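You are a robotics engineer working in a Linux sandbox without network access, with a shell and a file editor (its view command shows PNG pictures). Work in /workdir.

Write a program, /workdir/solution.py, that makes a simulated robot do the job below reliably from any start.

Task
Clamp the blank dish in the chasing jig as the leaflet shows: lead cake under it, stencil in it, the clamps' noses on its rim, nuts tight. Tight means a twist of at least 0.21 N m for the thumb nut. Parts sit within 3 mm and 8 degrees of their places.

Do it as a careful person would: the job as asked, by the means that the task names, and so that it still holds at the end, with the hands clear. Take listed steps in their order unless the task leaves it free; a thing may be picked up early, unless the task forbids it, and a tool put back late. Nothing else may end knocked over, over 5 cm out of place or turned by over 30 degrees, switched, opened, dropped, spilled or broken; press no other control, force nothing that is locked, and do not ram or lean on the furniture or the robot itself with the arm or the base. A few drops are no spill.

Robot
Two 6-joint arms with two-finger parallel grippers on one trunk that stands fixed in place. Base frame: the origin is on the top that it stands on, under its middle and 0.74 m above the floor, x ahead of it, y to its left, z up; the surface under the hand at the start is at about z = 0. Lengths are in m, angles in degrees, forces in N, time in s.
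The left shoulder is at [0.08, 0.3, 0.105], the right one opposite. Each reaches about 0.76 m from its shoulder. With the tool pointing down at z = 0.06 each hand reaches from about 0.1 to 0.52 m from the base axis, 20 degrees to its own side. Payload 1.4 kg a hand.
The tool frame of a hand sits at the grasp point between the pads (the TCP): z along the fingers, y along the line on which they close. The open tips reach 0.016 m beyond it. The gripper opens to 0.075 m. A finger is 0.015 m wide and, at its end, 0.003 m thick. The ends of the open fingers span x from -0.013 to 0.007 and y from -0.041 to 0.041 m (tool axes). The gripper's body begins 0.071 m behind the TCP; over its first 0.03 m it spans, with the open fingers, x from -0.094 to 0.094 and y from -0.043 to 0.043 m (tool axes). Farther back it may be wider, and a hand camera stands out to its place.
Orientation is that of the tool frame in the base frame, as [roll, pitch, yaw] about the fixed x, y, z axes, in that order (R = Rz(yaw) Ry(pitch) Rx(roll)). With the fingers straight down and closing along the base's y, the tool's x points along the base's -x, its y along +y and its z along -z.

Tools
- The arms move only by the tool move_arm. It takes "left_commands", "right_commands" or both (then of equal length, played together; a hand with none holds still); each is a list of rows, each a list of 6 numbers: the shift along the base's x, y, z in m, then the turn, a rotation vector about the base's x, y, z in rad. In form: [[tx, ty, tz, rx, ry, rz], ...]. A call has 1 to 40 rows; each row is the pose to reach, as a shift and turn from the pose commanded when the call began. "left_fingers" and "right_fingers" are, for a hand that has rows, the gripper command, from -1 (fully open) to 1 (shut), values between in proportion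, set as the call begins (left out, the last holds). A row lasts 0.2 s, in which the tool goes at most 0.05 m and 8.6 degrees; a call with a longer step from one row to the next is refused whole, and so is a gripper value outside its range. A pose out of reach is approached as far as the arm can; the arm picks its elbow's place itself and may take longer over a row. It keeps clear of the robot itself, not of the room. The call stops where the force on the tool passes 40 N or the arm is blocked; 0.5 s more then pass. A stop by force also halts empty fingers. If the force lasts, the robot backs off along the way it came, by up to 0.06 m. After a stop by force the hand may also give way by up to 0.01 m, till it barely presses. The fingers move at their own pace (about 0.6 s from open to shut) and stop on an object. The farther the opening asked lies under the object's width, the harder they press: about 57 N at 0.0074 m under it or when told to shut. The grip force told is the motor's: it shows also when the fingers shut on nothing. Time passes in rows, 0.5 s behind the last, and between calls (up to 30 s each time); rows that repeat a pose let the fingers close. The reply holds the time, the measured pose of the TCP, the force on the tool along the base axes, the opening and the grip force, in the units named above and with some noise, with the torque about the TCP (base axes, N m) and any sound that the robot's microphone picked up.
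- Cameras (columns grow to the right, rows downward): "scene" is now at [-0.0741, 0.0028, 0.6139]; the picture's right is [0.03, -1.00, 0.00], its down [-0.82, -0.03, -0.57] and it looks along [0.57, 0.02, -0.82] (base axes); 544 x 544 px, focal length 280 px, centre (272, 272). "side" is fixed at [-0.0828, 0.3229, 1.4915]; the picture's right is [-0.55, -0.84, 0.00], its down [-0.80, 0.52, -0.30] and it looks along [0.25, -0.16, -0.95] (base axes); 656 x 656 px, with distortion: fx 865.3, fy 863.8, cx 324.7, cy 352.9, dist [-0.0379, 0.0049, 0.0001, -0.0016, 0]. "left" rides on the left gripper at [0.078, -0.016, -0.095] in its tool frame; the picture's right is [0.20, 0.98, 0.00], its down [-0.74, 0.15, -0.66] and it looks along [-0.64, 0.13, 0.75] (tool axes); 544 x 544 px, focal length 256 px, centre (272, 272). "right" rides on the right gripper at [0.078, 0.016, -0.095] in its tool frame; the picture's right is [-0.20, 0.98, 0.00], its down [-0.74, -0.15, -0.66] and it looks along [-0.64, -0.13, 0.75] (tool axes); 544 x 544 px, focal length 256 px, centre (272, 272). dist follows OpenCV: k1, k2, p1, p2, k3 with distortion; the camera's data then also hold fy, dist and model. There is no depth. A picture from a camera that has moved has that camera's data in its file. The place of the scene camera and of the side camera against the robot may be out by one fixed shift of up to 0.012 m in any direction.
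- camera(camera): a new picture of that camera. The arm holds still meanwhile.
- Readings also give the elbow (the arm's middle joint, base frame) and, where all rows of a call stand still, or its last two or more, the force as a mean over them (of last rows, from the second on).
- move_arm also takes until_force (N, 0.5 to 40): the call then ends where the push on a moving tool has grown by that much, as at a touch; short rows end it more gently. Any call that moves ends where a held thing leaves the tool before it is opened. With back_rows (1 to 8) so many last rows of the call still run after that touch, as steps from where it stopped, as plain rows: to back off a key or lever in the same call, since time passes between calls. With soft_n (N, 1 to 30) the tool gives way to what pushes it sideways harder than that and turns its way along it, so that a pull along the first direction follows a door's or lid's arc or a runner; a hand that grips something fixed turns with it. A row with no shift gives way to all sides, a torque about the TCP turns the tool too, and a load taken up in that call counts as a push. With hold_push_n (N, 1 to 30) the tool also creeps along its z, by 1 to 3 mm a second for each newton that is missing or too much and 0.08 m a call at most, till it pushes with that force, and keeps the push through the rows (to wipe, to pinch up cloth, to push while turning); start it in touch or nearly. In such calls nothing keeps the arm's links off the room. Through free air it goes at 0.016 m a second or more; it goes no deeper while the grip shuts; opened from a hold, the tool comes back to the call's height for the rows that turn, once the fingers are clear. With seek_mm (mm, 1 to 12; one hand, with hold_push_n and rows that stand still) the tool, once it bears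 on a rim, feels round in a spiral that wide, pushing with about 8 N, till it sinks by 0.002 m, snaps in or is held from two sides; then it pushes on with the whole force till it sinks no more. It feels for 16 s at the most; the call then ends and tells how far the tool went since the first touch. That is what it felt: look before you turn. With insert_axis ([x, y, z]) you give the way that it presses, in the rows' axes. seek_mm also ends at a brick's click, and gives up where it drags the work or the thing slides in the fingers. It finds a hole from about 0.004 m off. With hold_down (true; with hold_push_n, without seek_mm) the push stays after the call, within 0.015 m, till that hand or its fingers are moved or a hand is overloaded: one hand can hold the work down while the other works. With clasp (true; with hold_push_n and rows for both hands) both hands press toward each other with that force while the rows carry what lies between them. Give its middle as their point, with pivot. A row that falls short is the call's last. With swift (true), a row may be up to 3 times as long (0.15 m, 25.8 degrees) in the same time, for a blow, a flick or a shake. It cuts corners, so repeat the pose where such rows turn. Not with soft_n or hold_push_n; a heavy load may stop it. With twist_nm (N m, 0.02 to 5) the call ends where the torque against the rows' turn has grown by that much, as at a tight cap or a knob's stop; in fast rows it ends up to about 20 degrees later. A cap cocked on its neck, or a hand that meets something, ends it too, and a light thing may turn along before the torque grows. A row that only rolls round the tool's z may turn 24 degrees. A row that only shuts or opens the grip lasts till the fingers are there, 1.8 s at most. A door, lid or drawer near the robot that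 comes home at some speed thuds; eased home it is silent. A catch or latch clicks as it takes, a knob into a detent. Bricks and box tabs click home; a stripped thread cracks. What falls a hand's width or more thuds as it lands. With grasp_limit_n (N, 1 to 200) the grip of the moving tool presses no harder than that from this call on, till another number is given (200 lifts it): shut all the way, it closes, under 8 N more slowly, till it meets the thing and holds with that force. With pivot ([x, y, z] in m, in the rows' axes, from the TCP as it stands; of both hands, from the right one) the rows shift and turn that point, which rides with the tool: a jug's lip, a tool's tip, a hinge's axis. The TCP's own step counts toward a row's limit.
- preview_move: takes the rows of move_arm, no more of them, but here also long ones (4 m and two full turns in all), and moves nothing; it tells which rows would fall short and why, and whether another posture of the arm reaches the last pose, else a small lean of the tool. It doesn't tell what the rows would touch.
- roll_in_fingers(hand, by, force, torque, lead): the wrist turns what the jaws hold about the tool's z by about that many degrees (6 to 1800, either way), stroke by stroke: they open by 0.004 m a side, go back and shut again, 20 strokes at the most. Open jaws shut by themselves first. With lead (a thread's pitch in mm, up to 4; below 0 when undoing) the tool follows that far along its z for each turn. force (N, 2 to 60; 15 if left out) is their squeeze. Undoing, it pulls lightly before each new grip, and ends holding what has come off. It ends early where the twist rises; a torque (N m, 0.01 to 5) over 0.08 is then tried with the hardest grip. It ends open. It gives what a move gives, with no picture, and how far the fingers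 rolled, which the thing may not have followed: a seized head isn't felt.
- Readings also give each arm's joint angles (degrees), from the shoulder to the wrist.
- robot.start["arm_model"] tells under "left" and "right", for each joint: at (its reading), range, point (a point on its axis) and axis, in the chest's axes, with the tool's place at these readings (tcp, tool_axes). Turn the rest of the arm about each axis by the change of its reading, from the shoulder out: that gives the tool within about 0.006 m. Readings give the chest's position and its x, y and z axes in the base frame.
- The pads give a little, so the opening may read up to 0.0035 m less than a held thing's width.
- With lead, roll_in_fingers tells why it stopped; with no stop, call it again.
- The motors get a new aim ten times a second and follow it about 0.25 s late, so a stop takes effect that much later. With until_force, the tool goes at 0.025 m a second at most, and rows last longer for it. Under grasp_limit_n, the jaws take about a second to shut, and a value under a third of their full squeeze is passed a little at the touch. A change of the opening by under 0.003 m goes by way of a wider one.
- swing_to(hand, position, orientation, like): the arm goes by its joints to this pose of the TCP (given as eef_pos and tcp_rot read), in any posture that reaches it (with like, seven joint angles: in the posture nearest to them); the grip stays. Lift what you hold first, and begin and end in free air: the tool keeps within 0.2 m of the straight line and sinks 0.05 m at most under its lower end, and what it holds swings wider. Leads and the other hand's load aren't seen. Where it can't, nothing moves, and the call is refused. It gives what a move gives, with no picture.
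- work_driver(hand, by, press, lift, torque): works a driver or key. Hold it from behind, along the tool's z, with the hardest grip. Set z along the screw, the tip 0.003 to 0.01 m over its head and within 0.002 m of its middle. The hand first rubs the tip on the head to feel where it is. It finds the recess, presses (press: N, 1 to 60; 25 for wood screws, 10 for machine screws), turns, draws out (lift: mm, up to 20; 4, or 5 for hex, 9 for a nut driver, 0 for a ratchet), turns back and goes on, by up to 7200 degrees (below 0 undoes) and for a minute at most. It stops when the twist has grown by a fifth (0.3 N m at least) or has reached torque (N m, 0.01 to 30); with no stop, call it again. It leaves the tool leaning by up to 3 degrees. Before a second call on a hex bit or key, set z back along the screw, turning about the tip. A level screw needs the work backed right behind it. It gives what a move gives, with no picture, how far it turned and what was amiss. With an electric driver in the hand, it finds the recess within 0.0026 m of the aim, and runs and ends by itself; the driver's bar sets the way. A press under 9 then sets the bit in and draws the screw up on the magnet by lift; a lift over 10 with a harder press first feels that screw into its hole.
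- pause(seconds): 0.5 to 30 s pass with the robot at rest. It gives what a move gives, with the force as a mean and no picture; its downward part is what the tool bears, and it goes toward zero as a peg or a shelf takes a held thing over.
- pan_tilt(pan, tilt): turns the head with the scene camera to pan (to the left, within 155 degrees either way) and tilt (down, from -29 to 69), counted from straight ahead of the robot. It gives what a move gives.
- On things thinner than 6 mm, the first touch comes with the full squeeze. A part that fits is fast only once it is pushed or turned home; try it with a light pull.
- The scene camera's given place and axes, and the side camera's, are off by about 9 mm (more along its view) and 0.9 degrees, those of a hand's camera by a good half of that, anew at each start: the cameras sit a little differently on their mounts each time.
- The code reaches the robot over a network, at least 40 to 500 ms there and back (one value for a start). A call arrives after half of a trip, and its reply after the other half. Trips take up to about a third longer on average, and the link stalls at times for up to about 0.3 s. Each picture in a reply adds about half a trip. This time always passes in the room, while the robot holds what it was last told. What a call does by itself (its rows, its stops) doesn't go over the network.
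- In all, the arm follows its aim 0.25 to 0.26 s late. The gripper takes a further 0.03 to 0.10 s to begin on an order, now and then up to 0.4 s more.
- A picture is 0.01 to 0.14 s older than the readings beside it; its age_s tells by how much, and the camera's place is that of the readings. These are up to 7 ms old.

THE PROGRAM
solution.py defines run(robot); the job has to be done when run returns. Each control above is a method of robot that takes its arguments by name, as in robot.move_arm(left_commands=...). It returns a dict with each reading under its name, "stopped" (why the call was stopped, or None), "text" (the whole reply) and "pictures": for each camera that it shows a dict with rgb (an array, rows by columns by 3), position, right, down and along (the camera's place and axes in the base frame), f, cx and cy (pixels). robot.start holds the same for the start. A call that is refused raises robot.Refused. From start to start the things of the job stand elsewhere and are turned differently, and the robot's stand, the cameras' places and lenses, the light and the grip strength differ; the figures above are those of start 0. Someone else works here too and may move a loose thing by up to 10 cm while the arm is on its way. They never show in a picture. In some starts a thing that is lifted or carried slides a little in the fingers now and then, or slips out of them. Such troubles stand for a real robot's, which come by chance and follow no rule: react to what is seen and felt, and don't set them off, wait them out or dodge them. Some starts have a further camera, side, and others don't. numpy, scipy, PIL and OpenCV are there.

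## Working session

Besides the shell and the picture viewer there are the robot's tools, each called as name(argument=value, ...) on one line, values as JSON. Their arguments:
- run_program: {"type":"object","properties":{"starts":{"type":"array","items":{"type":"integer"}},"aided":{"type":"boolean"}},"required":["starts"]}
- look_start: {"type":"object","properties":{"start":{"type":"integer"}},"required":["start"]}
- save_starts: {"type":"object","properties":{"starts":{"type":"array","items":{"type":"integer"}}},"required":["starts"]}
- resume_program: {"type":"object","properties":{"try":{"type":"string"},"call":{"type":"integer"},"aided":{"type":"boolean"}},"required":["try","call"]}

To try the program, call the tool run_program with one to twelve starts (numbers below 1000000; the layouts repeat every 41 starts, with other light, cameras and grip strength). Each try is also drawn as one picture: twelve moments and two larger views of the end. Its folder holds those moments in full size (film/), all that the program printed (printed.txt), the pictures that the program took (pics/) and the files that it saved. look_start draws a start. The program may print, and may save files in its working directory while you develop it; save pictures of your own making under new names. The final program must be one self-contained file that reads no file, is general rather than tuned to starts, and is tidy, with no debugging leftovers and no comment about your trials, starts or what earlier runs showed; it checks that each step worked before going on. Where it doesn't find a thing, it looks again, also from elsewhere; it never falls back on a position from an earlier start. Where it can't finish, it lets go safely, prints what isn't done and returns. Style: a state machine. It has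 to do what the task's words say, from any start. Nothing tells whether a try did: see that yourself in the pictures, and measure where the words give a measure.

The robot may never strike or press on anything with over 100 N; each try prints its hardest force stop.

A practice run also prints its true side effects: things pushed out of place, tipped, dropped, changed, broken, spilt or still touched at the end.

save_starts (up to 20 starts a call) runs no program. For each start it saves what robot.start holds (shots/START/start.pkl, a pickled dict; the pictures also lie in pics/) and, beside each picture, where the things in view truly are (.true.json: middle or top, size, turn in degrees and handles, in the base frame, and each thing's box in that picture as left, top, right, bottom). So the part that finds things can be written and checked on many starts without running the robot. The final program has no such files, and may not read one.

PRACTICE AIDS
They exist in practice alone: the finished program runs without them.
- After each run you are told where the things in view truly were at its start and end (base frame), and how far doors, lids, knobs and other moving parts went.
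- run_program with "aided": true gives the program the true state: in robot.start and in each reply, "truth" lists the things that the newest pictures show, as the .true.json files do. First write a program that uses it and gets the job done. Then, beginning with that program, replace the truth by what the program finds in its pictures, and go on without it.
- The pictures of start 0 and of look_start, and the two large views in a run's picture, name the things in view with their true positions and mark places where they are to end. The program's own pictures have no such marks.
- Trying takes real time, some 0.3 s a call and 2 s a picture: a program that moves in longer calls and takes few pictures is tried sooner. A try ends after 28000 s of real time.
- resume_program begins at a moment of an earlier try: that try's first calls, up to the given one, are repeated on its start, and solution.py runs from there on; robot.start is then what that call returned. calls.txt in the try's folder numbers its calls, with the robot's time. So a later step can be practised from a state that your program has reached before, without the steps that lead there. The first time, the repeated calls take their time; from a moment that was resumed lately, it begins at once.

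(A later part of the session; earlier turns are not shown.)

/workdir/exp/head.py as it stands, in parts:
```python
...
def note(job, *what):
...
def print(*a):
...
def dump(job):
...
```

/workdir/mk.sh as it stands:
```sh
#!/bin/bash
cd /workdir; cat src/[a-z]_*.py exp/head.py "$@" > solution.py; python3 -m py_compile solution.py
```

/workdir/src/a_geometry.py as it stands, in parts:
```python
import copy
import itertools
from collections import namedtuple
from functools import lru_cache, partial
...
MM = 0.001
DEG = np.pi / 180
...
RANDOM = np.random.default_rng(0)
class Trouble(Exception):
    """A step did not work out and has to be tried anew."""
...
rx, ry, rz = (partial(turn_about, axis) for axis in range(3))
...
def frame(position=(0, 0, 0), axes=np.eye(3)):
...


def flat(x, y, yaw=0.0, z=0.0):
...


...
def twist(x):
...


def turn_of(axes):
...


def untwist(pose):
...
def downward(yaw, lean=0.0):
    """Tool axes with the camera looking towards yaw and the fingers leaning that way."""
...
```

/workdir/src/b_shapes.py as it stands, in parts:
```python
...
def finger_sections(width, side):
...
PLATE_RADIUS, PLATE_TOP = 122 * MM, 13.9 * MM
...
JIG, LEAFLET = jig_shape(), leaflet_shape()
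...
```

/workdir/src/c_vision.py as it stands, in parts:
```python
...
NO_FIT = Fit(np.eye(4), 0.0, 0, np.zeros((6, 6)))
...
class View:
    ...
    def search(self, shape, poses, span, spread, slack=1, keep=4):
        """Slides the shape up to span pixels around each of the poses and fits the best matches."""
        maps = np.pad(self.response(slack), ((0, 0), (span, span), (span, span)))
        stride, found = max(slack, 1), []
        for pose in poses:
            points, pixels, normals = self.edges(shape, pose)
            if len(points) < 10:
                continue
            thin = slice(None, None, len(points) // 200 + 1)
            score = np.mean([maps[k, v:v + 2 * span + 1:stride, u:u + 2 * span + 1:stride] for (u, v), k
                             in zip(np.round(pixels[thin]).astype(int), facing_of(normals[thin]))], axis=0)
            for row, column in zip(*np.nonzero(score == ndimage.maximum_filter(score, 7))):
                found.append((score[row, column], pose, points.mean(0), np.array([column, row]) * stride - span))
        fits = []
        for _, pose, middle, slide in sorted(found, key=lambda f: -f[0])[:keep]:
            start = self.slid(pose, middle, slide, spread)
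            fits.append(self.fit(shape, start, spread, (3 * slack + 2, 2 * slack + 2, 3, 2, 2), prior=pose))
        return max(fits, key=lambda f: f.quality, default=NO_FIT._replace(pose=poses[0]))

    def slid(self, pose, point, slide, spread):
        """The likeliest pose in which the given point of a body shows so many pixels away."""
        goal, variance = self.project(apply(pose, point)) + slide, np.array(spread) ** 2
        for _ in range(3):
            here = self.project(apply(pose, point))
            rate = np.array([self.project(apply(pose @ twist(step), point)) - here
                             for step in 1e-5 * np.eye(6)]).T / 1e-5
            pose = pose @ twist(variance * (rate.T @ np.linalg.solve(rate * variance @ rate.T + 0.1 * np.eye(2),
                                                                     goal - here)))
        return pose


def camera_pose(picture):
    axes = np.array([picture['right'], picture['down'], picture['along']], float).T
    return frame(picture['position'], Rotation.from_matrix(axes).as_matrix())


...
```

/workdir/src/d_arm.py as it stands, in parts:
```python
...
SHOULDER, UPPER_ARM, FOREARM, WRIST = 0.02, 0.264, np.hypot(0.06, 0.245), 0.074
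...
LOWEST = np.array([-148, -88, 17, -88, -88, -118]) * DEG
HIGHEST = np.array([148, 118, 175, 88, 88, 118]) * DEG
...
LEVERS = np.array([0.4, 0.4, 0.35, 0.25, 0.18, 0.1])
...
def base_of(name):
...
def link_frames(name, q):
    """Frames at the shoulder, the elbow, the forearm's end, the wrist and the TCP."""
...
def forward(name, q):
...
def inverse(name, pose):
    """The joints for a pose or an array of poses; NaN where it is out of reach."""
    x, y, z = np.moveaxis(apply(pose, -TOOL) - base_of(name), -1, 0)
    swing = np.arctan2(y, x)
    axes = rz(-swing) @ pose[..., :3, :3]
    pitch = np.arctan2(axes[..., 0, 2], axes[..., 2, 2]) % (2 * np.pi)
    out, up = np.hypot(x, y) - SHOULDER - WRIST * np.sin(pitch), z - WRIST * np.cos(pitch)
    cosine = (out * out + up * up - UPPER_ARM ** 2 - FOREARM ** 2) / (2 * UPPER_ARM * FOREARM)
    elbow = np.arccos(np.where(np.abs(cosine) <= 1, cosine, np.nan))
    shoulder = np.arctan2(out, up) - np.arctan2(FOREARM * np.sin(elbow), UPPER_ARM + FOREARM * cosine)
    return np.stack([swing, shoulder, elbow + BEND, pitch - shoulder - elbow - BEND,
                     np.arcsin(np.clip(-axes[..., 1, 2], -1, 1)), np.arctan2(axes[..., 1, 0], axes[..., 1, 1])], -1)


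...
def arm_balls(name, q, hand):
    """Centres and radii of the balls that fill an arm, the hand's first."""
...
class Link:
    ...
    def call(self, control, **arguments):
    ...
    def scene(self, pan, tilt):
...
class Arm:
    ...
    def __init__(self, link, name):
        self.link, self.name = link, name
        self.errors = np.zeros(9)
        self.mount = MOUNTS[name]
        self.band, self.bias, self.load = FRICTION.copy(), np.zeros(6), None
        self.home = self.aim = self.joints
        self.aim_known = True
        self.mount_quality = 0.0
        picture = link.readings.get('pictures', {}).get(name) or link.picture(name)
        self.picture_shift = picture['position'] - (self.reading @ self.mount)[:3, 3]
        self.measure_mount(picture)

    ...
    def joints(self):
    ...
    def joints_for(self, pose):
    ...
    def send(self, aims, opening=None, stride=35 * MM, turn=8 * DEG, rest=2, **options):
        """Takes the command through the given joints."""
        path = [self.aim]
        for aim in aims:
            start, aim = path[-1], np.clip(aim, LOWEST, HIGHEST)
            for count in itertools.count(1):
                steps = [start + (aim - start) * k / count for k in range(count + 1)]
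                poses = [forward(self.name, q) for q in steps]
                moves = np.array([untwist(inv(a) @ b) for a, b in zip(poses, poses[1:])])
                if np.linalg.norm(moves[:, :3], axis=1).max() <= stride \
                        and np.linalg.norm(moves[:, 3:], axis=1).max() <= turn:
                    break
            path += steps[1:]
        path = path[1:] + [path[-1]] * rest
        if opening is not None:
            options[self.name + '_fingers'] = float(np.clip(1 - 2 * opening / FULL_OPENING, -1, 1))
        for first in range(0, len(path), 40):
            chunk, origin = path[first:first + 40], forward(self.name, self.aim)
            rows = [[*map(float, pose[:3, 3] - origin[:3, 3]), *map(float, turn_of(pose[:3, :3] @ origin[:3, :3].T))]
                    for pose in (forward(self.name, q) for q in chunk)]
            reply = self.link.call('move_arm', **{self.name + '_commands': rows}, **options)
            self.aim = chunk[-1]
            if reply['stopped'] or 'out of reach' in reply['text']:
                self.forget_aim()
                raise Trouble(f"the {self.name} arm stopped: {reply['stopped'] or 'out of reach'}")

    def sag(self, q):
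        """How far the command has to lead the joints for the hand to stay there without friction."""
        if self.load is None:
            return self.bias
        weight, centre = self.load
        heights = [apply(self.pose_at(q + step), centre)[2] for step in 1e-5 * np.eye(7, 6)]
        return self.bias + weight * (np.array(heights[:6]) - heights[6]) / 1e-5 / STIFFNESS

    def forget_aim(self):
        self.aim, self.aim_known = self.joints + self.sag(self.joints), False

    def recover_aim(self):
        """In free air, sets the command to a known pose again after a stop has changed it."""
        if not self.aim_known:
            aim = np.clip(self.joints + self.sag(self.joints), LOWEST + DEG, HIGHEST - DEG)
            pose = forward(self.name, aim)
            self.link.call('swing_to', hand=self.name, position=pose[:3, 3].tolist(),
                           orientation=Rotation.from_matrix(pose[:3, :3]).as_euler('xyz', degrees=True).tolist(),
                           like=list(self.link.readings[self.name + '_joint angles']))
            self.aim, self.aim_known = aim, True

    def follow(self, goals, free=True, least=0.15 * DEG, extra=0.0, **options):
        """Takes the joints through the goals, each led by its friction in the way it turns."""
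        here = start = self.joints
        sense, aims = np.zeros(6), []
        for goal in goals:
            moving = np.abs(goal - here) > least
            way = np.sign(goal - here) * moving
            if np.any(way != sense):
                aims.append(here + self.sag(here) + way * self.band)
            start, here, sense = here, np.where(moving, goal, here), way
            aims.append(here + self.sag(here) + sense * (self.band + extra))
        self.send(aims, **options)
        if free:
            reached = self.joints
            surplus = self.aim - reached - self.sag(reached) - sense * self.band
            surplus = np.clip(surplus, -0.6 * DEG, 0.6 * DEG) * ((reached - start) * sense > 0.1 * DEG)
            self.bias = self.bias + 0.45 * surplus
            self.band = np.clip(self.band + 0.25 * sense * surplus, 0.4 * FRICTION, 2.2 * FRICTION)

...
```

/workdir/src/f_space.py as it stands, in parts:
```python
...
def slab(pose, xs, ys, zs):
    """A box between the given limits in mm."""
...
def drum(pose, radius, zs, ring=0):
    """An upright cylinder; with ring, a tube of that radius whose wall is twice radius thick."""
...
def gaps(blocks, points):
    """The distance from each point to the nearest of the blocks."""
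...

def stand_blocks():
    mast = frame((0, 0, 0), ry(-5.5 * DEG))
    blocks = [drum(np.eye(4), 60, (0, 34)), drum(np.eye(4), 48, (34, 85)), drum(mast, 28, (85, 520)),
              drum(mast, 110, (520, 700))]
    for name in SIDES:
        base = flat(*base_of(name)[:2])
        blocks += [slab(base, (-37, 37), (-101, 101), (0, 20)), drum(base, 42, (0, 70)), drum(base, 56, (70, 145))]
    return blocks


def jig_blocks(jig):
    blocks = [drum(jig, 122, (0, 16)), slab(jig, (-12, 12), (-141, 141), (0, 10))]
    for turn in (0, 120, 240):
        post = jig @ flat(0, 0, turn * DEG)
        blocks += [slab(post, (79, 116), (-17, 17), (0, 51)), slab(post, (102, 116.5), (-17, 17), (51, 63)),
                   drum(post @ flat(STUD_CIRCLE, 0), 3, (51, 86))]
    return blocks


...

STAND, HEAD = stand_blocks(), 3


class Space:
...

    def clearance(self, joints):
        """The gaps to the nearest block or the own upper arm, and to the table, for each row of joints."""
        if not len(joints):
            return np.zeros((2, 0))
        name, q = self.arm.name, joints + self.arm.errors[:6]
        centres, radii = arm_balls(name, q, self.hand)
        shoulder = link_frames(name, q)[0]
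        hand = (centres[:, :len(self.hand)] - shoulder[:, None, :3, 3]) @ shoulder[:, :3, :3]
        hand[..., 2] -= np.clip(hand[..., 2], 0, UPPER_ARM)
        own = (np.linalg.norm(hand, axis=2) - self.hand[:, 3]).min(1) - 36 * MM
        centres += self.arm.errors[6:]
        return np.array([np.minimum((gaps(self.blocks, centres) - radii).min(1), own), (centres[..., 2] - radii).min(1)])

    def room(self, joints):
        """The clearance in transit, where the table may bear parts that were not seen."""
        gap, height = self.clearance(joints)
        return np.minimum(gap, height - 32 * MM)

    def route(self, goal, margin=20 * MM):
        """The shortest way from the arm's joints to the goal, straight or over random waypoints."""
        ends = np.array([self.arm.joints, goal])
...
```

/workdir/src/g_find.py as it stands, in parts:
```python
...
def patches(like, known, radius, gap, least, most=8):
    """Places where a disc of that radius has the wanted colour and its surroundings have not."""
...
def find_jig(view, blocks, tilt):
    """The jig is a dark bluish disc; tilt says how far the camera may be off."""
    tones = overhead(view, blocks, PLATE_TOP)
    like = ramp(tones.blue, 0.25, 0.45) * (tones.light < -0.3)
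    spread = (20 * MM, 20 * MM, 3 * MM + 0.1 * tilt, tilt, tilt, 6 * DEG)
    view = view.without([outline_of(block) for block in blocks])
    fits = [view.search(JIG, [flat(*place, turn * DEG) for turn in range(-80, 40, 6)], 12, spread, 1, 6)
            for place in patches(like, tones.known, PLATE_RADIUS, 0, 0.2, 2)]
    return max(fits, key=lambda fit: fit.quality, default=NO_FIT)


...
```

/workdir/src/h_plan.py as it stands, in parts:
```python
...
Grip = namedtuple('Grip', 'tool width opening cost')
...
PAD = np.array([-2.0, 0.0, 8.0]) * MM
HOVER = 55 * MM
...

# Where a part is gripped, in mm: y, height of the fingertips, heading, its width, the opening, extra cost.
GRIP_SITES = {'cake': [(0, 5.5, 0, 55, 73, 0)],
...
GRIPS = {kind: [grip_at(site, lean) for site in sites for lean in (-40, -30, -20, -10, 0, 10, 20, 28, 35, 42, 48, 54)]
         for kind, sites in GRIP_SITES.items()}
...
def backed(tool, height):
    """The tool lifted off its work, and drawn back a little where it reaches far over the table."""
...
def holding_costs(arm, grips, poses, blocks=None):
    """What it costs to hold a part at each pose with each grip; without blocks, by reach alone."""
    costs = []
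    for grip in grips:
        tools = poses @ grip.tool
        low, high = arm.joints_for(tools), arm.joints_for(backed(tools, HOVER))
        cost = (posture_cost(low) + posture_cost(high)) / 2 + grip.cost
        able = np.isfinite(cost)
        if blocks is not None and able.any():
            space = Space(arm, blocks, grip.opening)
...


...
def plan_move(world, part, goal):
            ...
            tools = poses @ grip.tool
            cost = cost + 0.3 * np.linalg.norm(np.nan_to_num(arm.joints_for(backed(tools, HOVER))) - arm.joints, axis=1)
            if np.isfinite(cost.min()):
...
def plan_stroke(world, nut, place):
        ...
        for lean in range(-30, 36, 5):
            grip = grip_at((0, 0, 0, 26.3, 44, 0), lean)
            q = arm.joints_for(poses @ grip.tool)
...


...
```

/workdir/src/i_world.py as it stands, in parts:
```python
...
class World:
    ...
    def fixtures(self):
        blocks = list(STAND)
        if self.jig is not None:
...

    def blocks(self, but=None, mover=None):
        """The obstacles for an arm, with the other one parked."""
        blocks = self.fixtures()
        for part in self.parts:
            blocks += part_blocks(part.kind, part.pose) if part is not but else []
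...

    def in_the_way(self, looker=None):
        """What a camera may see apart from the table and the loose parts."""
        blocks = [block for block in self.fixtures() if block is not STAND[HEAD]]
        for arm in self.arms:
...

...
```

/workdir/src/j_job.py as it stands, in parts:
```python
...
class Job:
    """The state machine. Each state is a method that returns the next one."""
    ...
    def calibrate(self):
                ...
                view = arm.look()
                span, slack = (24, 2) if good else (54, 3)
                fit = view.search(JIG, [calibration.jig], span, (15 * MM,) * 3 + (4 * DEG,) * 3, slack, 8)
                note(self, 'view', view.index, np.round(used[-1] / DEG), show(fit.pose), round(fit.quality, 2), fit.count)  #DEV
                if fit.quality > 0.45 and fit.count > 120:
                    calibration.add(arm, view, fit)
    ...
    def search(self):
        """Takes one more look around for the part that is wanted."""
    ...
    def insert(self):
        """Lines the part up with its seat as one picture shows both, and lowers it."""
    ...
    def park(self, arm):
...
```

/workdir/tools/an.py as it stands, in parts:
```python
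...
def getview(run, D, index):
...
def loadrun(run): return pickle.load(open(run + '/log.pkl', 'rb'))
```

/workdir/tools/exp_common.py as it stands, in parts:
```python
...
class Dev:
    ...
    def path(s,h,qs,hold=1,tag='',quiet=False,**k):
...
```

View /workdir/v/miss.png

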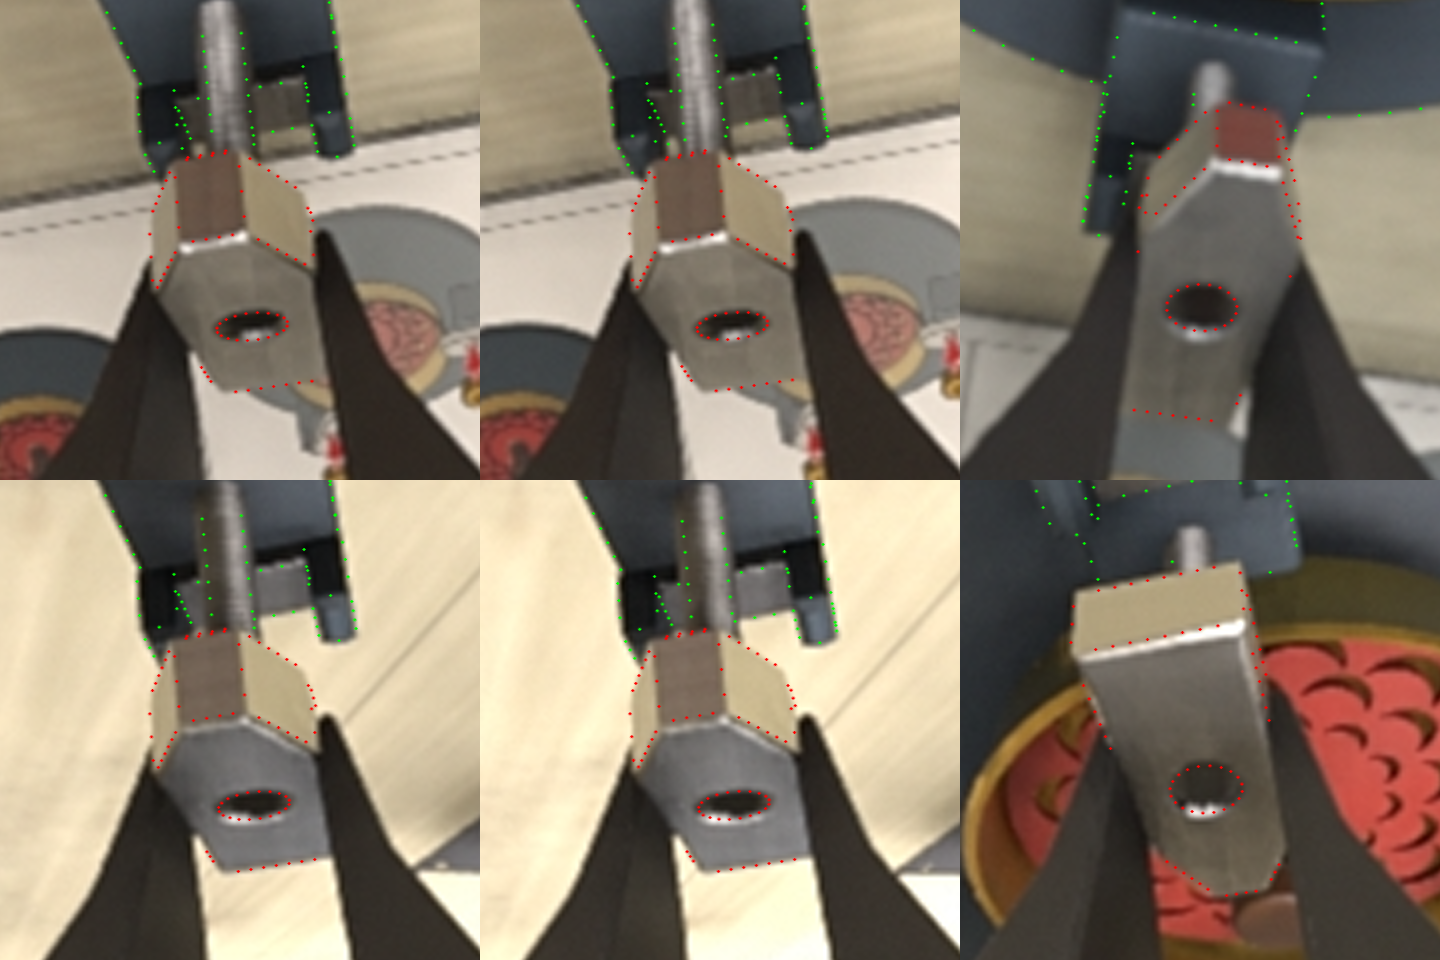

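```bash
cd /workdir && cp -r src old/src3 && python3 - <<'E'
import re
def sub(f, a, b, n=1):
    s = open(f).read(); assert s.count(a) >= 1, (f, a); open(f, 'w').write(s.replace(a, b) if n == 0 else s.replace(a, b, n))
f = 'src/d_arm.py'
sub(f, '''"""The joints for a pose or an array of poses; NaN where it is out of reach."""''', '''"""The joints for a pose or an array of poses; beyond its reach the arm is stretched out."""''')
sub(f, '''    cosine = (out * out + up * up - UPPER_ARM ** 2 - FOREARM ** 2) / (2 * UPPER_ARM * FOREARM)
    elbow = np.arccos(np.where(np.abs(cosine) <= 1, cosine, np.nan))
''', '''    cosine = np.clip((out * out + up * up - UPPER_ARM ** 2 - FOREARM ** 2) / (2 * UPPER_ARM * FOREARM), -1, 1)
    elbow = np.arccos(cosine)
''')
sub(f, '''        self.aim_known = True
        self.mount_quality''', '''        self.aim_known, self.barred = True, []
        self.mount_quality''')
s = open(f).read()
a, b = s.index("        for first in range(0, len(path), 40):"), s.index("    def sag(self")
s = s[:a] + '''        while path:
            origin, poses = forward(self.name, self.aim), forward(self.name, np.array(path[:40]))
            rows = np.c_[poses[:, :3, 3] - origin[:3, 3], turn_of(poses[:, :3, :3] @ origin[:3, :3].T)]
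            rows = list(itertools.takewhile(lambda row: np.linalg.norm(row[3:]) < 170 * DEG, rows.tolist()))
            reply = self.link.call('move_arm', **{self.name + '_commands': rows}, **options)
            short = re.search(r'out of reach.*?row (\\d+)', reply['text'])
            if reply['stopped'] or short:
                self.aim, self.aim_known = self.joints + self.sag(self.joints), False
                if short and len(path) > 1:
                    row = int(short[1]) - 1
                    self.barred.append(path[row])
                    self.send(path[max(row - 4, 0):row][:1], rest=1) if row else None
                raise Trouble(f"the {self.name} arm stopped: {reply['stopped'] or 'out of reach'}")
            self.aim, path = path[len(rows) - 1], path[len(rows):]

''' + s[b:]
a, b = s.index("    def forget_aim"), s.index("    def follow(")
s = s[:a] + '''    def recover_aim(self):
        """In free air, sets the command to a known pose again after a stop has changed it."""
        if self.aim_known:
            return
        aim = np.clip(self.joints + self.sag(self.joints), LOWEST + DEG, HIGHEST - DEG)
        pose = forward(self.name, aim)
        with contextlib.suppress(Trouble):
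            self.link.call('swing_to', hand=self.name, position=pose[:3, 3].tolist(),
                           orientation=Rotation.from_matrix(pose[:3, :3]).as_euler('xyz', degrees=True).tolist(),
                           like=list(self.link.readings[self.name + '_joint angles']))
            self.aim, self.aim_known = aim, True

''' + s[b:]
open(f, 'w').write(s)
sub('src/a_geometry.py', 'import copy\nimport itertools\n', 'import contextlib\nimport copy\nimport itertools\nimport re\n')

f = 'src/f_space.py'
s = open(f).read()
a, b = s.index("def stand_blocks"), s.index("def jig_blocks")
s = s[:a] + '''def base_blocks(name):
    base = flat(*base_of(name)[:2])
    return [slab(base, (-37, 37), (-101, 101), (0, 20)), drum(base, 42, (0, 70)), drum(base, 56, (70, 145))]


''' + s[b:]
s = s.replace('''STAND, HEAD = stand_blocks(), 3
''', '''MAST = [drum(np.eye(4), 60, (0, 34)), drum(np.eye(4), 48, (34, 85)), drum(frame(axes=ry(-5.5 * DEG)), 28, (85, 520))]
HEAD = drum(frame(axes=ry(-5.5 * DEG)), 110, (520, 700))
BASES = base_blocks('left') + base_blocks('right')
SELF_MARGIN = 12 * MM
''')
a, b = s.index("    def clearance"), s.index("    def room")
s = s[:a] + '''    def clearance(self, joints):
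        """The gaps to the nearest obstacle and to the table, for each row of joints.

        The robot guards itself by its readings, so that gap is reckoned without the errors.
        """
        if not len(joints):
            return np.zeros((2, 0))
        arm, count = self.arm, len(self.hand)
        centres, radii = arm_balls(arm.name, joints, self.hand)
        shoulder = link_frames(arm.name, joints)[0]
        hand = (centres[:, :count] - shoulder[:, None, :3, 3]) @ shoulder[:, :3, :3]
        hand[..., 2] -= np.clip(hand[..., 2], 0, UPPER_ARM)
        limits = [(np.linalg.norm(hand, axis=2) - radii[:count]).min(1) - 36 * MM,
                  (gaps(BASES, centres) - radii).min(1) - SELF_MARGIN]
        limits += [np.abs(joints - q) @ LEVERS - 20 * MM for q in arm.barred]
        centres = arm_balls(arm.name, joints + arm.errors[:6], self.hand)[0] + arm.errors[6:]
        limits.append((gaps(self.blocks, centres) - radii).min(1))
        return np.array([np.min(limits, 0), (centres[..., 2] - radii).min(1)])

''' + s[b:]
open(f, 'w').write(s)

f = 'src/i_world.py'
sub(f, "blocks = list(STAND)", "blocks = MAST + BASES")
sub(f, "        blocks = self.fixtures()\n        for part", "        blocks = self.fixtures() + [HEAD]\n        for part")
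sub(f, "blocks = [block for block in self.fixtures() if block is not STAND[HEAD]]", "blocks = self.fixtures()")

f = 'src/h_plan.py'
s = open(f).read()
a, b = s.index("# Where a part is gripped"), s.index("GRIPS = ")
s = s[:a] + '''# Where a part is gripped, in mm and degrees: y, the fingertips' height, the heading and the roll
# of the jaws, the part's width there, the opening and an extra cost.
GRIP_SITES = {'cake': [(0, 5.5, 0, 0, 55, 73, 0)],
              'dish': [(66.5 * side, 13, 0, -9 * side, 4.5, 28, 0) for side in (1, -1)],
              'stencil': [(0, 20, 0, 0, 20.5, 42, 0)],
              'clamp': [(0, 3, heading, 0, 19.5, 35, 0) for heading in (0, 180)]
              + [(0, 3, heading, 0, 50.5, 68, 3) for heading in (-90, 90)],
              'nut': [(0, 3.5, 0, 0, 26.3, 43, 0)]}


def grip_at(site, lean):
    y, height, heading, roll, width, opening, cost = site
    axes = rx(roll * DEG) @ downward(heading * DEG, lean * DEG)
    lowest = ((finger_sections(0, 1)[0] - PAD) @ axes[2]).min()
    tool = frame((0, y * MM, height * MM - lowest), axes) @ frame(-PAD)
    return Grip(tool, width * MM, opening * MM, cost + (lean / 20) ** 2)


''' + s[b:]
s = s.replace("grip_at((0, 0, 0, 26.3, 44, 0), lean)", "grip_at((0, 0, 0, 0, 26.3, 44, 0), lean)")
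s = s.replace("np.nan_to_num(arm.joints_for(backed(tools, HOVER)))", "arm.joints_for(backed(tools, HOVER))")
open(f, 'w').write(s)
E
cat tools/t15.py; cat > /tmp/a.py <<'E'
import sys, time; sys.path.insert(0,'tools')
from an import *
run='runs/014_start0'; D = loadrun(run)
jig = flat(0.3177,0.0371,0.4*DEG)
print(GRIPS['dish'][4].tool, GRIPS['dish'][16].tool)
for idx in (8,10,12,14,25):
    v = getview(run, D, idx)
    for n,slack,span,keep in ((1,3,54,8),(40,2,50,10),(80,2,50,12)):
        t=time.time()
        seeds = [jig] + [jig @ twist(x) for x in RANDOM.normal(size=(n-1,6)) * ((12*MM,)*3+(3.5*DEG,3.5*DEG,2.5*DEG))]
        f = v.search(JIG, seeds, span, (15*MM,)*3+(4*DEG,)*3, slack, keep)
        print(idx, n, round(f.quality,2), untwist(f.pose)*np.r_[[1e3]*3,[1/DEG]*3], round(time.time()-t,1))
E
export OMP_NUM_THREADS=1 OPENBLAS_NUM_THREADS=1; python3 /tmp/a.py
```

```text
import sys; sys.path.insert(0,'tools')
from an import *
import time
NAMES={'lead cake':'cake','blank dish':'dish','scale stencil':'stencil','strap clamp':'clamp','thumb nut':'nut'}
L=pickle.load(open('v/layouts.pkl','rb'))
class FA(Arm):
    def __init__(s,name): s.name=name; s.errors=np.zeros(9); s.mount=MOUNTS[name]; s.q=np.r_[70*DEG*SIDES[name],TUCKED[1:]]
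    joints=property(lambda s:s.q)
def lean_of(g): return round(np.arcsin(np.linalg.norm(g.tool[:2,2]))/DEG*np.sign(-g.tool[2,0]))
def world_of(st):
    arms=[FA(n) for n in SIDES]; w=World(arms); w.jig=L[st]['J']; t=L[st]['leaf']; w.leaflet=flat(*t['centre'][:2],(t['yaw']+90)*DEG) if t['centre'][0] else w.jig@flat(0.3,0)
    w.parts=[Part(NAMES[t['name']],flat(*t['centre'][:2],(t['yaw']+180)*DEG),0.3) for t in L[st]['things'] if t['name'] in NAMES]
    return w
if __name__=='__main__':
  for st in map(int,sys.argv[1:]):
    w=world_of(st); out=[]; t0=time.time()
    for i,seat in enumerate(SEATS):
        goal=w.jig@seat.pose; c=w.loose(seat.kind)
        if not c: out.append('?'); w.parts.append(Part(seat.kind,goal,0)); w.parts[-1].seat=i; continue
        plan,part=min(((plan_move(w,p,goal),p) for p in c),key=lambda x:x[0].cost)
        if plan.arm is None: out.append('NONE-%s%s'%(seat.kind,np.round(part.pose[:2,3],2)))
        else:
            o='%s:%s%d/%.0f'%(seat.kind[:2],plan.arm.name[0],lean_of(plan.grip),plan.cost)
            if plan.spot is not None:
                part.pose=plan.spot; p2=plan_move(w,part,goal); o+='>%s%d%s'%(p2.arm.name[0],lean_of(p2.grip),'' if p2.spot is None else '!!')
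            out.append(o)
        part.pose=goal; part.seat=i
        if seat.kind=='nut':
            try: s=plan_stroke(w,part); out.append('[%s%d %d]'%(s.arm.name[0],lean_of(s.grip),5*len(s.turns)-5))
            except Trouble: out.append('NOSTROKE')
    print(st,*out,'%.0fs'%(time.time()-t0),flush=True)
[[-1.    0.    0.   -0.  ]
 [-0.    0.99 -0.16  0.07]
 [-0.   -0.16 -0.99  0.03]
 [ 0.    0.    0.    1.  ]] [[-1.    0.    0.   -0.  ]
 [ 0.    0.99  0.16 -0.07]
 [-0.    0.16 -0.99  0.03]
 [ 0.    0.    0.    1.  ]]
8 1 0.22 [322.8   13.98  22.46  -1.95   1.67  -1.36] 0.5
8 40 0.36 [321.95  11.81  21.93  -4.76  -1.27   2.41] 1.0
8 80 0.35 [322.96   9.86  18.84  -7.26  -0.54   0.21] 1.4
10 1 0.23 [338.78  17.14  15.09  -0.17   0.33   0.21] 0.6
10 40 0.5 [339.3   14.69  12.14  -3.77  -3.1    1.7 ] 1.0
10 80 0.6 [338.62  14.08  14.09  -5.1   -2.31   1.61] 1.2
12 1 0.28 [322.92  38.31  28.99  -0.46   1.87   0.26] 0.7
12 40 0.68 [302.19  -2.06   5.42  -6.12   3.82  -0.13] 0.9
12 80 0.69 [302.22  -2.07   5.38  -6.11   3.82  -0.13] 1.3
14 1 0.72 [318.55   2.42  -2.94  -6.48   1.19   1.2 ] 0.6
14 40 0.72 [318.55   2.42  -2.94  -6.48   1.19   1.21] 0.9
14 80 0.72 [318.55   2.42  -2.94  -6.49   1.19   1.2 ] 1.3
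25 1 0.42 [338.78  15.65  -4.57  -1.47   0.33  -0.13] 0.7
25 40 0.42 [340.81  15.92  -4.55   0.65   0.95   1.52] 1.1
25 80 0.58 [341.    16.95  -4.02  -2.01   1.59  -0.18] 1.4
```

```bash
cd /workdir && python3 - <<'E'
def sub(f, a, b, n=1):
    s = open(f).read(); assert s.count(a) >= 1, (f, a); open(f, 'w').write(s.replace(a, b) if n == 0 else s.replace(a, b, n))
sub('src/c_vision.py', '''    def slid(self''', '''    def hunt(self, shape, pose, span, spread, enough):
        """Searches from random poses within the spread, and again around the best match, till it is good."""
        best = self.search(shape, [pose], span, spread, 1 + (span > 20))
        for scale in (0.8, 0.5, 0.8, 0.3):
            if best.quality < enough:
                around = pose if scale > 0.6 else best.pose
                seeds = [around @ twist(x) for x in RANDOM.normal(size=(40, 6)) * spread * scale]
                best = best_of([best, self.search(shape, seeds, span, spread, 1 + (span * scale > 20), 8)])
        return best

    def slid(self''')
sub('src/c_vision.py', '''return max(fits, key=lambda f: f.quality, default=NO_FIT._replace(pose=poses[0]))''', '''return best_of(fits + [NO_FIT._replace(pose=poses[0])])''')
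sub('src/c_vision.py', '''def camera_pose(''', '''def best_of(fits):
    return max(fits, key=lambda fit: fit.quality, default=NO_FIT)


def camera_pose(''')
sub('src/g_find.py', '''    fits = [view.search(JIG, [flat(*place, turn * DEG) for turn in range(-80, 40, 6)], 12, spread, 1, 6)
            for place in patches(like, tones.known, PLATE_RADIUS, 0, 0.2, 2)]
    return max(fits, key=lambda fit: fit.quality, default=NO_FIT)''', '''    return best_of(view.search(JIG, [flat(*place, turn * DEG) for turn in range(-80, 40, 6)], 12, spread, 1, 6)
                   for place in patches(like, tones.known, PLATE_RADIUS, 0, 0.2, 2))''')
sub('src/j_job.py', '''                span, slack = (24, 2) if good else (54, 3)
                fit = view.search(JIG, [calibration.jig], span, (15 * MM,) * 3 + (4 * DEG,) * 3, slack, 8)
''', '''                fit = view.hunt(JIG, calibration.jig, 30 if good else 56,
                                np.repeat((8 * MM, 2 * DEG) if good else (15 * MM, 4 * DEG), 3), 0.7)
''')
sub('src/j_job.py', "if fit.quality > 0.45 and fit.count > 120:", "if fit.quality > 0.52 and fit.count > 120:")
E
cat > /tmp/a.py <<'E'
import sys, time; sys.path.insert(0,'tools')
from an import *
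run='runs/014_start0'; D = loadrun(run)
jig = flat(0.3177,0.0371,0.4*DEG)
for idx in (8,10,12,14,16,25):
    v = getview(run, D, idx)
    for n in range(3):
        t=time.time()
        f = v.hunt(JIG, jig, 56, np.repeat((15*MM,4*DEG),3), 0.7)
        print(idx, n, round(f.quality,2), untwist(f.pose)*np.r_[[1e3]*3,[1/DEG]*3], round(time.time()-t,1))
E
export OMP_NUM_THREADS=1 OPENBLAS_NUM_THREADS=1; python3 /tmp/a.py; sed -i 's/plan_stroke(w,part)/plan_stroke(w,part,goal[:3,3]-UP*MM)/; s/s.mount=MOUNTS\[name\];/s.mount=MOUNTS[name]; s.barred=[];/' tools/t15.py; (python3 tools/t15.py $(seq 0 15) > /tmp/p1.txt &  python3 tools/t15.py $(seq 16 30) > /tmp/p2.txt; wait); cat /tmp/p1.txt /tmp/p2.txt
```

```text
8 0 0.66 [326.83   3.68  17.43  -6.64  -0.57  -0.42] 3.9
8 1 0.66 [326.83   3.68  17.43  -6.64  -0.57  -0.42] 3.4
8 2 0.66 [326.83   3.68  17.44  -6.64  -0.57  -0.42] 4.6
10 0 0.62 [338.64  14.09  14.09  -5.1   -2.3    1.62] 5.1
10 1 0.62 [338.65  14.1   14.09  -5.1   -2.3    1.62] 3.8
10 2 0.62 [338.63  14.08  14.1   -5.1   -2.31   1.62] 3.9
12 0 0.69 [302.2   -2.06   5.41  -6.13   3.83  -0.13] 4.4
12 1 0.69 [302.17  -2.06   5.43  -6.14   3.83  -0.13] 4.3
12 2 0.68 [302.2   -2.05   5.38  -6.09   3.82  -0.13] 4.6
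14 0 0.73 [318.55   2.42  -2.94  -6.49   1.19   1.21] 2.3
14 1 0.72 [318.56   2.43  -2.96  -6.49   1.17   1.2 ] 1.2
14 2 0.71 [318.56   2.43  -2.95  -6.46   1.18   1.2 ] 1.2
16 0 0.61 [319.73  11.04   6.35  -5.57   0.57  -0.18] 4.0
16 1 0.61 [319.44  10.51   6.54  -5.28   0.59   0.17] 3.3
16 2 0.61 [319.43  10.49   6.54  -5.26   0.59   0.18] 3.2
25 0 0.67 [340.94  16.52  -3.69  -1.94   1.85   0.21] 4.1
25 1 0.66 [340.93  16.51  -3.71  -1.92   1.84   0.22] 3.5
25 2 0.67 [340.93  16.52  -3.69  -1.94   1.85   0.21] 3.3
0 ca:l0/3 di:l9/1 st:l10/1 cl:r20/5 cl:r20/5 cl:r10/3 nu:r20/3 [l15 140] nu:l10/2 [l0 205] nu:r10/2 [r0 205] 6s
1 ca:l0/2 di:l9/1 st:l42/11 cl:l10/3 cl:l0/4 cl:r-20/14>l0 nu:l10/2 [l5 200] nu:l10/2 [l0 205] nu:l10/2 [l0 200] 7s
2 ca:r10/3 di:r9/1 st:r28/5 cl:r10/2 cl:r0/2 cl:r0/3 nu:r10/1 [r0 200] nu:r0/1 [r0 200] nu:r28/5 [r0 200] 4s
3 ca:l0/3 di:l9/1 st:l0/1 cl:r28/7 cl:r-10/5 NONE-clamp[ 0.12 -0.21] nu:r28/5 [l15 140] nu:r20/3 [l0 205] nu:r10/2 [r0 205] 5s
4 ca:l0/2 di:l9/1 st:l20/3 cl:r0/10>l10 cl:r0/9>l0 cl:r10/3 nu:l10/2 [l5 200] nu:l10/2 [l0 200] nu:r20/3 [l0 205] 8s
5 ca:l35/9 di:l9/1 st:l48/13 cl:l10/3 cl:l0/3 cl:l0/3 nu:l20/3 [l10 155] nu:l10/2 [l0 200] nu:l0/2 [l0 205] 5s
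6 ca:l35/8 di:l9/1 st:l20/3 cl:l20/6 cl:l0/3 NONE-clamp[0.23 0.  ] nu:l10/2 [l5 205] nu:l10/2 [l0 205] nu:l10/2 [l0 200] 6s
7 ca:l10/3 di:l9/1 st:l28/5 cl:l10/3 cl:l0/3 cl:r0/10>l0 nu:l10/2 [l0 205] nu:l0/1 [l0 205] nu:l-10/2 [l0 205] 7s
8 ca:l10/3 di:l9/1 st:l20/3 cl:r10/3 cl:r10/3 cl:r0/10>r0 nu:r20/3 [r10 165] nu:r10/2 [l0 205] nu:r0/1 [r0 205] 6s
9 ca:l10/3 di:l9/1 st:l20/3 cl:r0/10>r10 cl:r0/3 ? nu:r10/2 [r5 205] nu:l10/2 [l0 205] nu:r20/4 [r0 205] 5s
10 ca:l0/2 di:l9/1 st:l0/1 cl:l10/3 cl:l-10/4 cl:r10/11>l0 nu:l0/1 [l0 200] nu:l0/1 [l0 205] nu:l10/2 [l-5 200] 6s
11 ca:r20/5 di:r9/1 st:l28/5 cl:r10/2 cl:r0/3 cl:r0/4 nu:r10/1 [r0 205] nu:r0/1 [r0 205] nu:r-10/3 [r0 205] 5s
12 ca:l0/2 di:l9/1 st:l10/1 cl:l10/3 cl:l0/3 cl:l0/3 nu:l10/1 [l0 205] nu:l0/1 [l0 205] nu:l10/2 [l0 200] 5s
13 ca:l0/2 di:l9/1 st:l0/1 cl:l10/3 cl:l0/5 cl:r-10/11>l0 nu:l0/2 [l0 200] nu:l10/2 [l-5 205] nu:r20/3 [l0 200] 9s
14 ca:l0/2 di:l9/1 st:l20/3 cl:r28/6 cl:r-10/5 cl:r0/3 nu:l20/4 [l15 140] nu:r20/3 [l0 205] nu:r10/2 [r0 205] 6s
15 ca:l35/8 di:l9/1 NONE-stencil[0.77 0.32] cl:l10/3 cl:l10/3 cl:l20/5 nu:l10/2 [l5 200] nu:l10/2 [l0 205] nu:l-30/7 [l0 205] 5s
16 ca:l0/3 di:l9/1 st:l35/8 cl:l10/4 cl:l0/3 cl:r20/4 nu:l10/2 [l5 205] nu:l0/2 [l0 205] nu:l0/2 [l0 205] 8s
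17 ca:l0/2 di:l9/1 st:l0/1 cl:l0/5 cl:l0/3 cl:l-20/7 nu:l10/2 [l0 205] nu:l35/8 [l0 205] nu:r-20/4 [l0 205] 8s
18 ca:l0/2 di:l9/1 st:l10/1 cl:r0/10>l10 cl:r0/10>l0 cl:r20/12>l0 nu:l10/2 [l5 200] nu:l28/5 [l0 200] nu:r-10/3 [l0 205] 9s
19 ca:r28/6 di:r9/1 st:r28/5 cl:r10/3 cl:r0/3 cl:r28/20>r0 nu:r10/1 [r0 205] nu:r0/2 [r0 205] nu:r-40/13 [r0 200] 5s
20 ca:l20/4 di:l9/1 NONE-stencil[0.75 0.47] cl:l20/4 cl:l0/3 cl:l-30/14>l0 nu:l20/3 [l15 150] nu:l10/3 [l0 205] nu:l20/4 [l0 205] 5s
21 ca:l0/2 di:l9/1 st:l28/5 cl:l20/5 cl:r0/10>l0 cl:r28/21>r10 nu:l10/2 [l5 200] nu:l20/3 [l0 200] nu:r20/3 [l0 205] 7s
22 ca:l0/3 di:l9/1 st:l10/1 cl:l10/3 cl:l10/3 cl:l20/5 nu:l10/2 [l0 200] nu:l10/2 [l0 200] nu:l10/2 [l0 200] 5s
23 ca:l20/4 di:l9/1 st:l42/10 cl:l10/3 cl:l0/3 cl:r0/9>l0 nu:l10/2 [l5 205] nu:l0/2 [l0 205] nu:l0/3 [l0 205] 8s
24 ca:l0/2 di:l9/1 st:l10/1 cl:l20/4 cl:l0/3 cl:r0/3 nu:r20/3 [l15 125] nu:r20/3 [l0 205] nu:r10/1 [r0 205] 5s
25 ca:l0/2 di:l9/1 st:l28/5 cl:l20/4 cl:r0/10>l0 cl:r10/2 nu:r28/5 [l15 140] nu:r20/3 [l0 205] nu:r10/1 [r0 205] 8s
26 ca:l0/2 di:l9/1 st:l28/6 cl:l10/3 cl:l10/3 cl:r20/6 nu:l10/2 [l0 205] nu:l10/2 [l0 200] nu:l10/2 [l0 205] 5s
27 ca:l0/3 di:l9/1 st:l0/1 cl:l10/4 cl:l0/2 cl:r0/10>l0 nu:l10/2 [l0 205] nu:l0/1 [l0 200] nu:l20/3 [l0 200] 7s
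28 ca:l10/4 di:l9/1 st:l20/3 cl:l10/2 cl:l-10/4 cl:l-20/19>l0 nu:l10/2 [l0 200] nu:l0/1 [l0 200] nu:l28/5 [l0 200] 6s
29 ca:l0/2 di:l9/1 st:l28/5 cl:l10/4 cl:l20/5 cl:r0/10>l0 nu:l20/4 [l5 200] nu:l20/4 [l0 200] nu:r10/2 [r0 205] 7s
30 ca:l0/2 di:l9/1 st:l10/1 cl:r28/6 cl:l0/3 cl:r10/11>r10 nu:l20/3 [l20 140] nu:r20/3 [l0 205] nu:r10/1 [r0 205] 6s
```

```bash
cd /workdir && cat > exp/survey.py <<'E'


def run(robot):
    job = Job(robot)
    try:
        state = job.find_fixtures
        while state != job.choose:
            note(job, state.__name__)
            state = state()
        note(job, 'survey')
        for arm in job.arms:
            job.park(arm)
        for pan in (-55, 0, 55):
            job.link.scene(pan * DEG, 60 * DEG)
        note(job, 'end')
    except Trouble as e:
        print('trouble', e)
    finally:
        dump(job)
E
./mk.sh exp/survey.py
```

```text
(no output)
```

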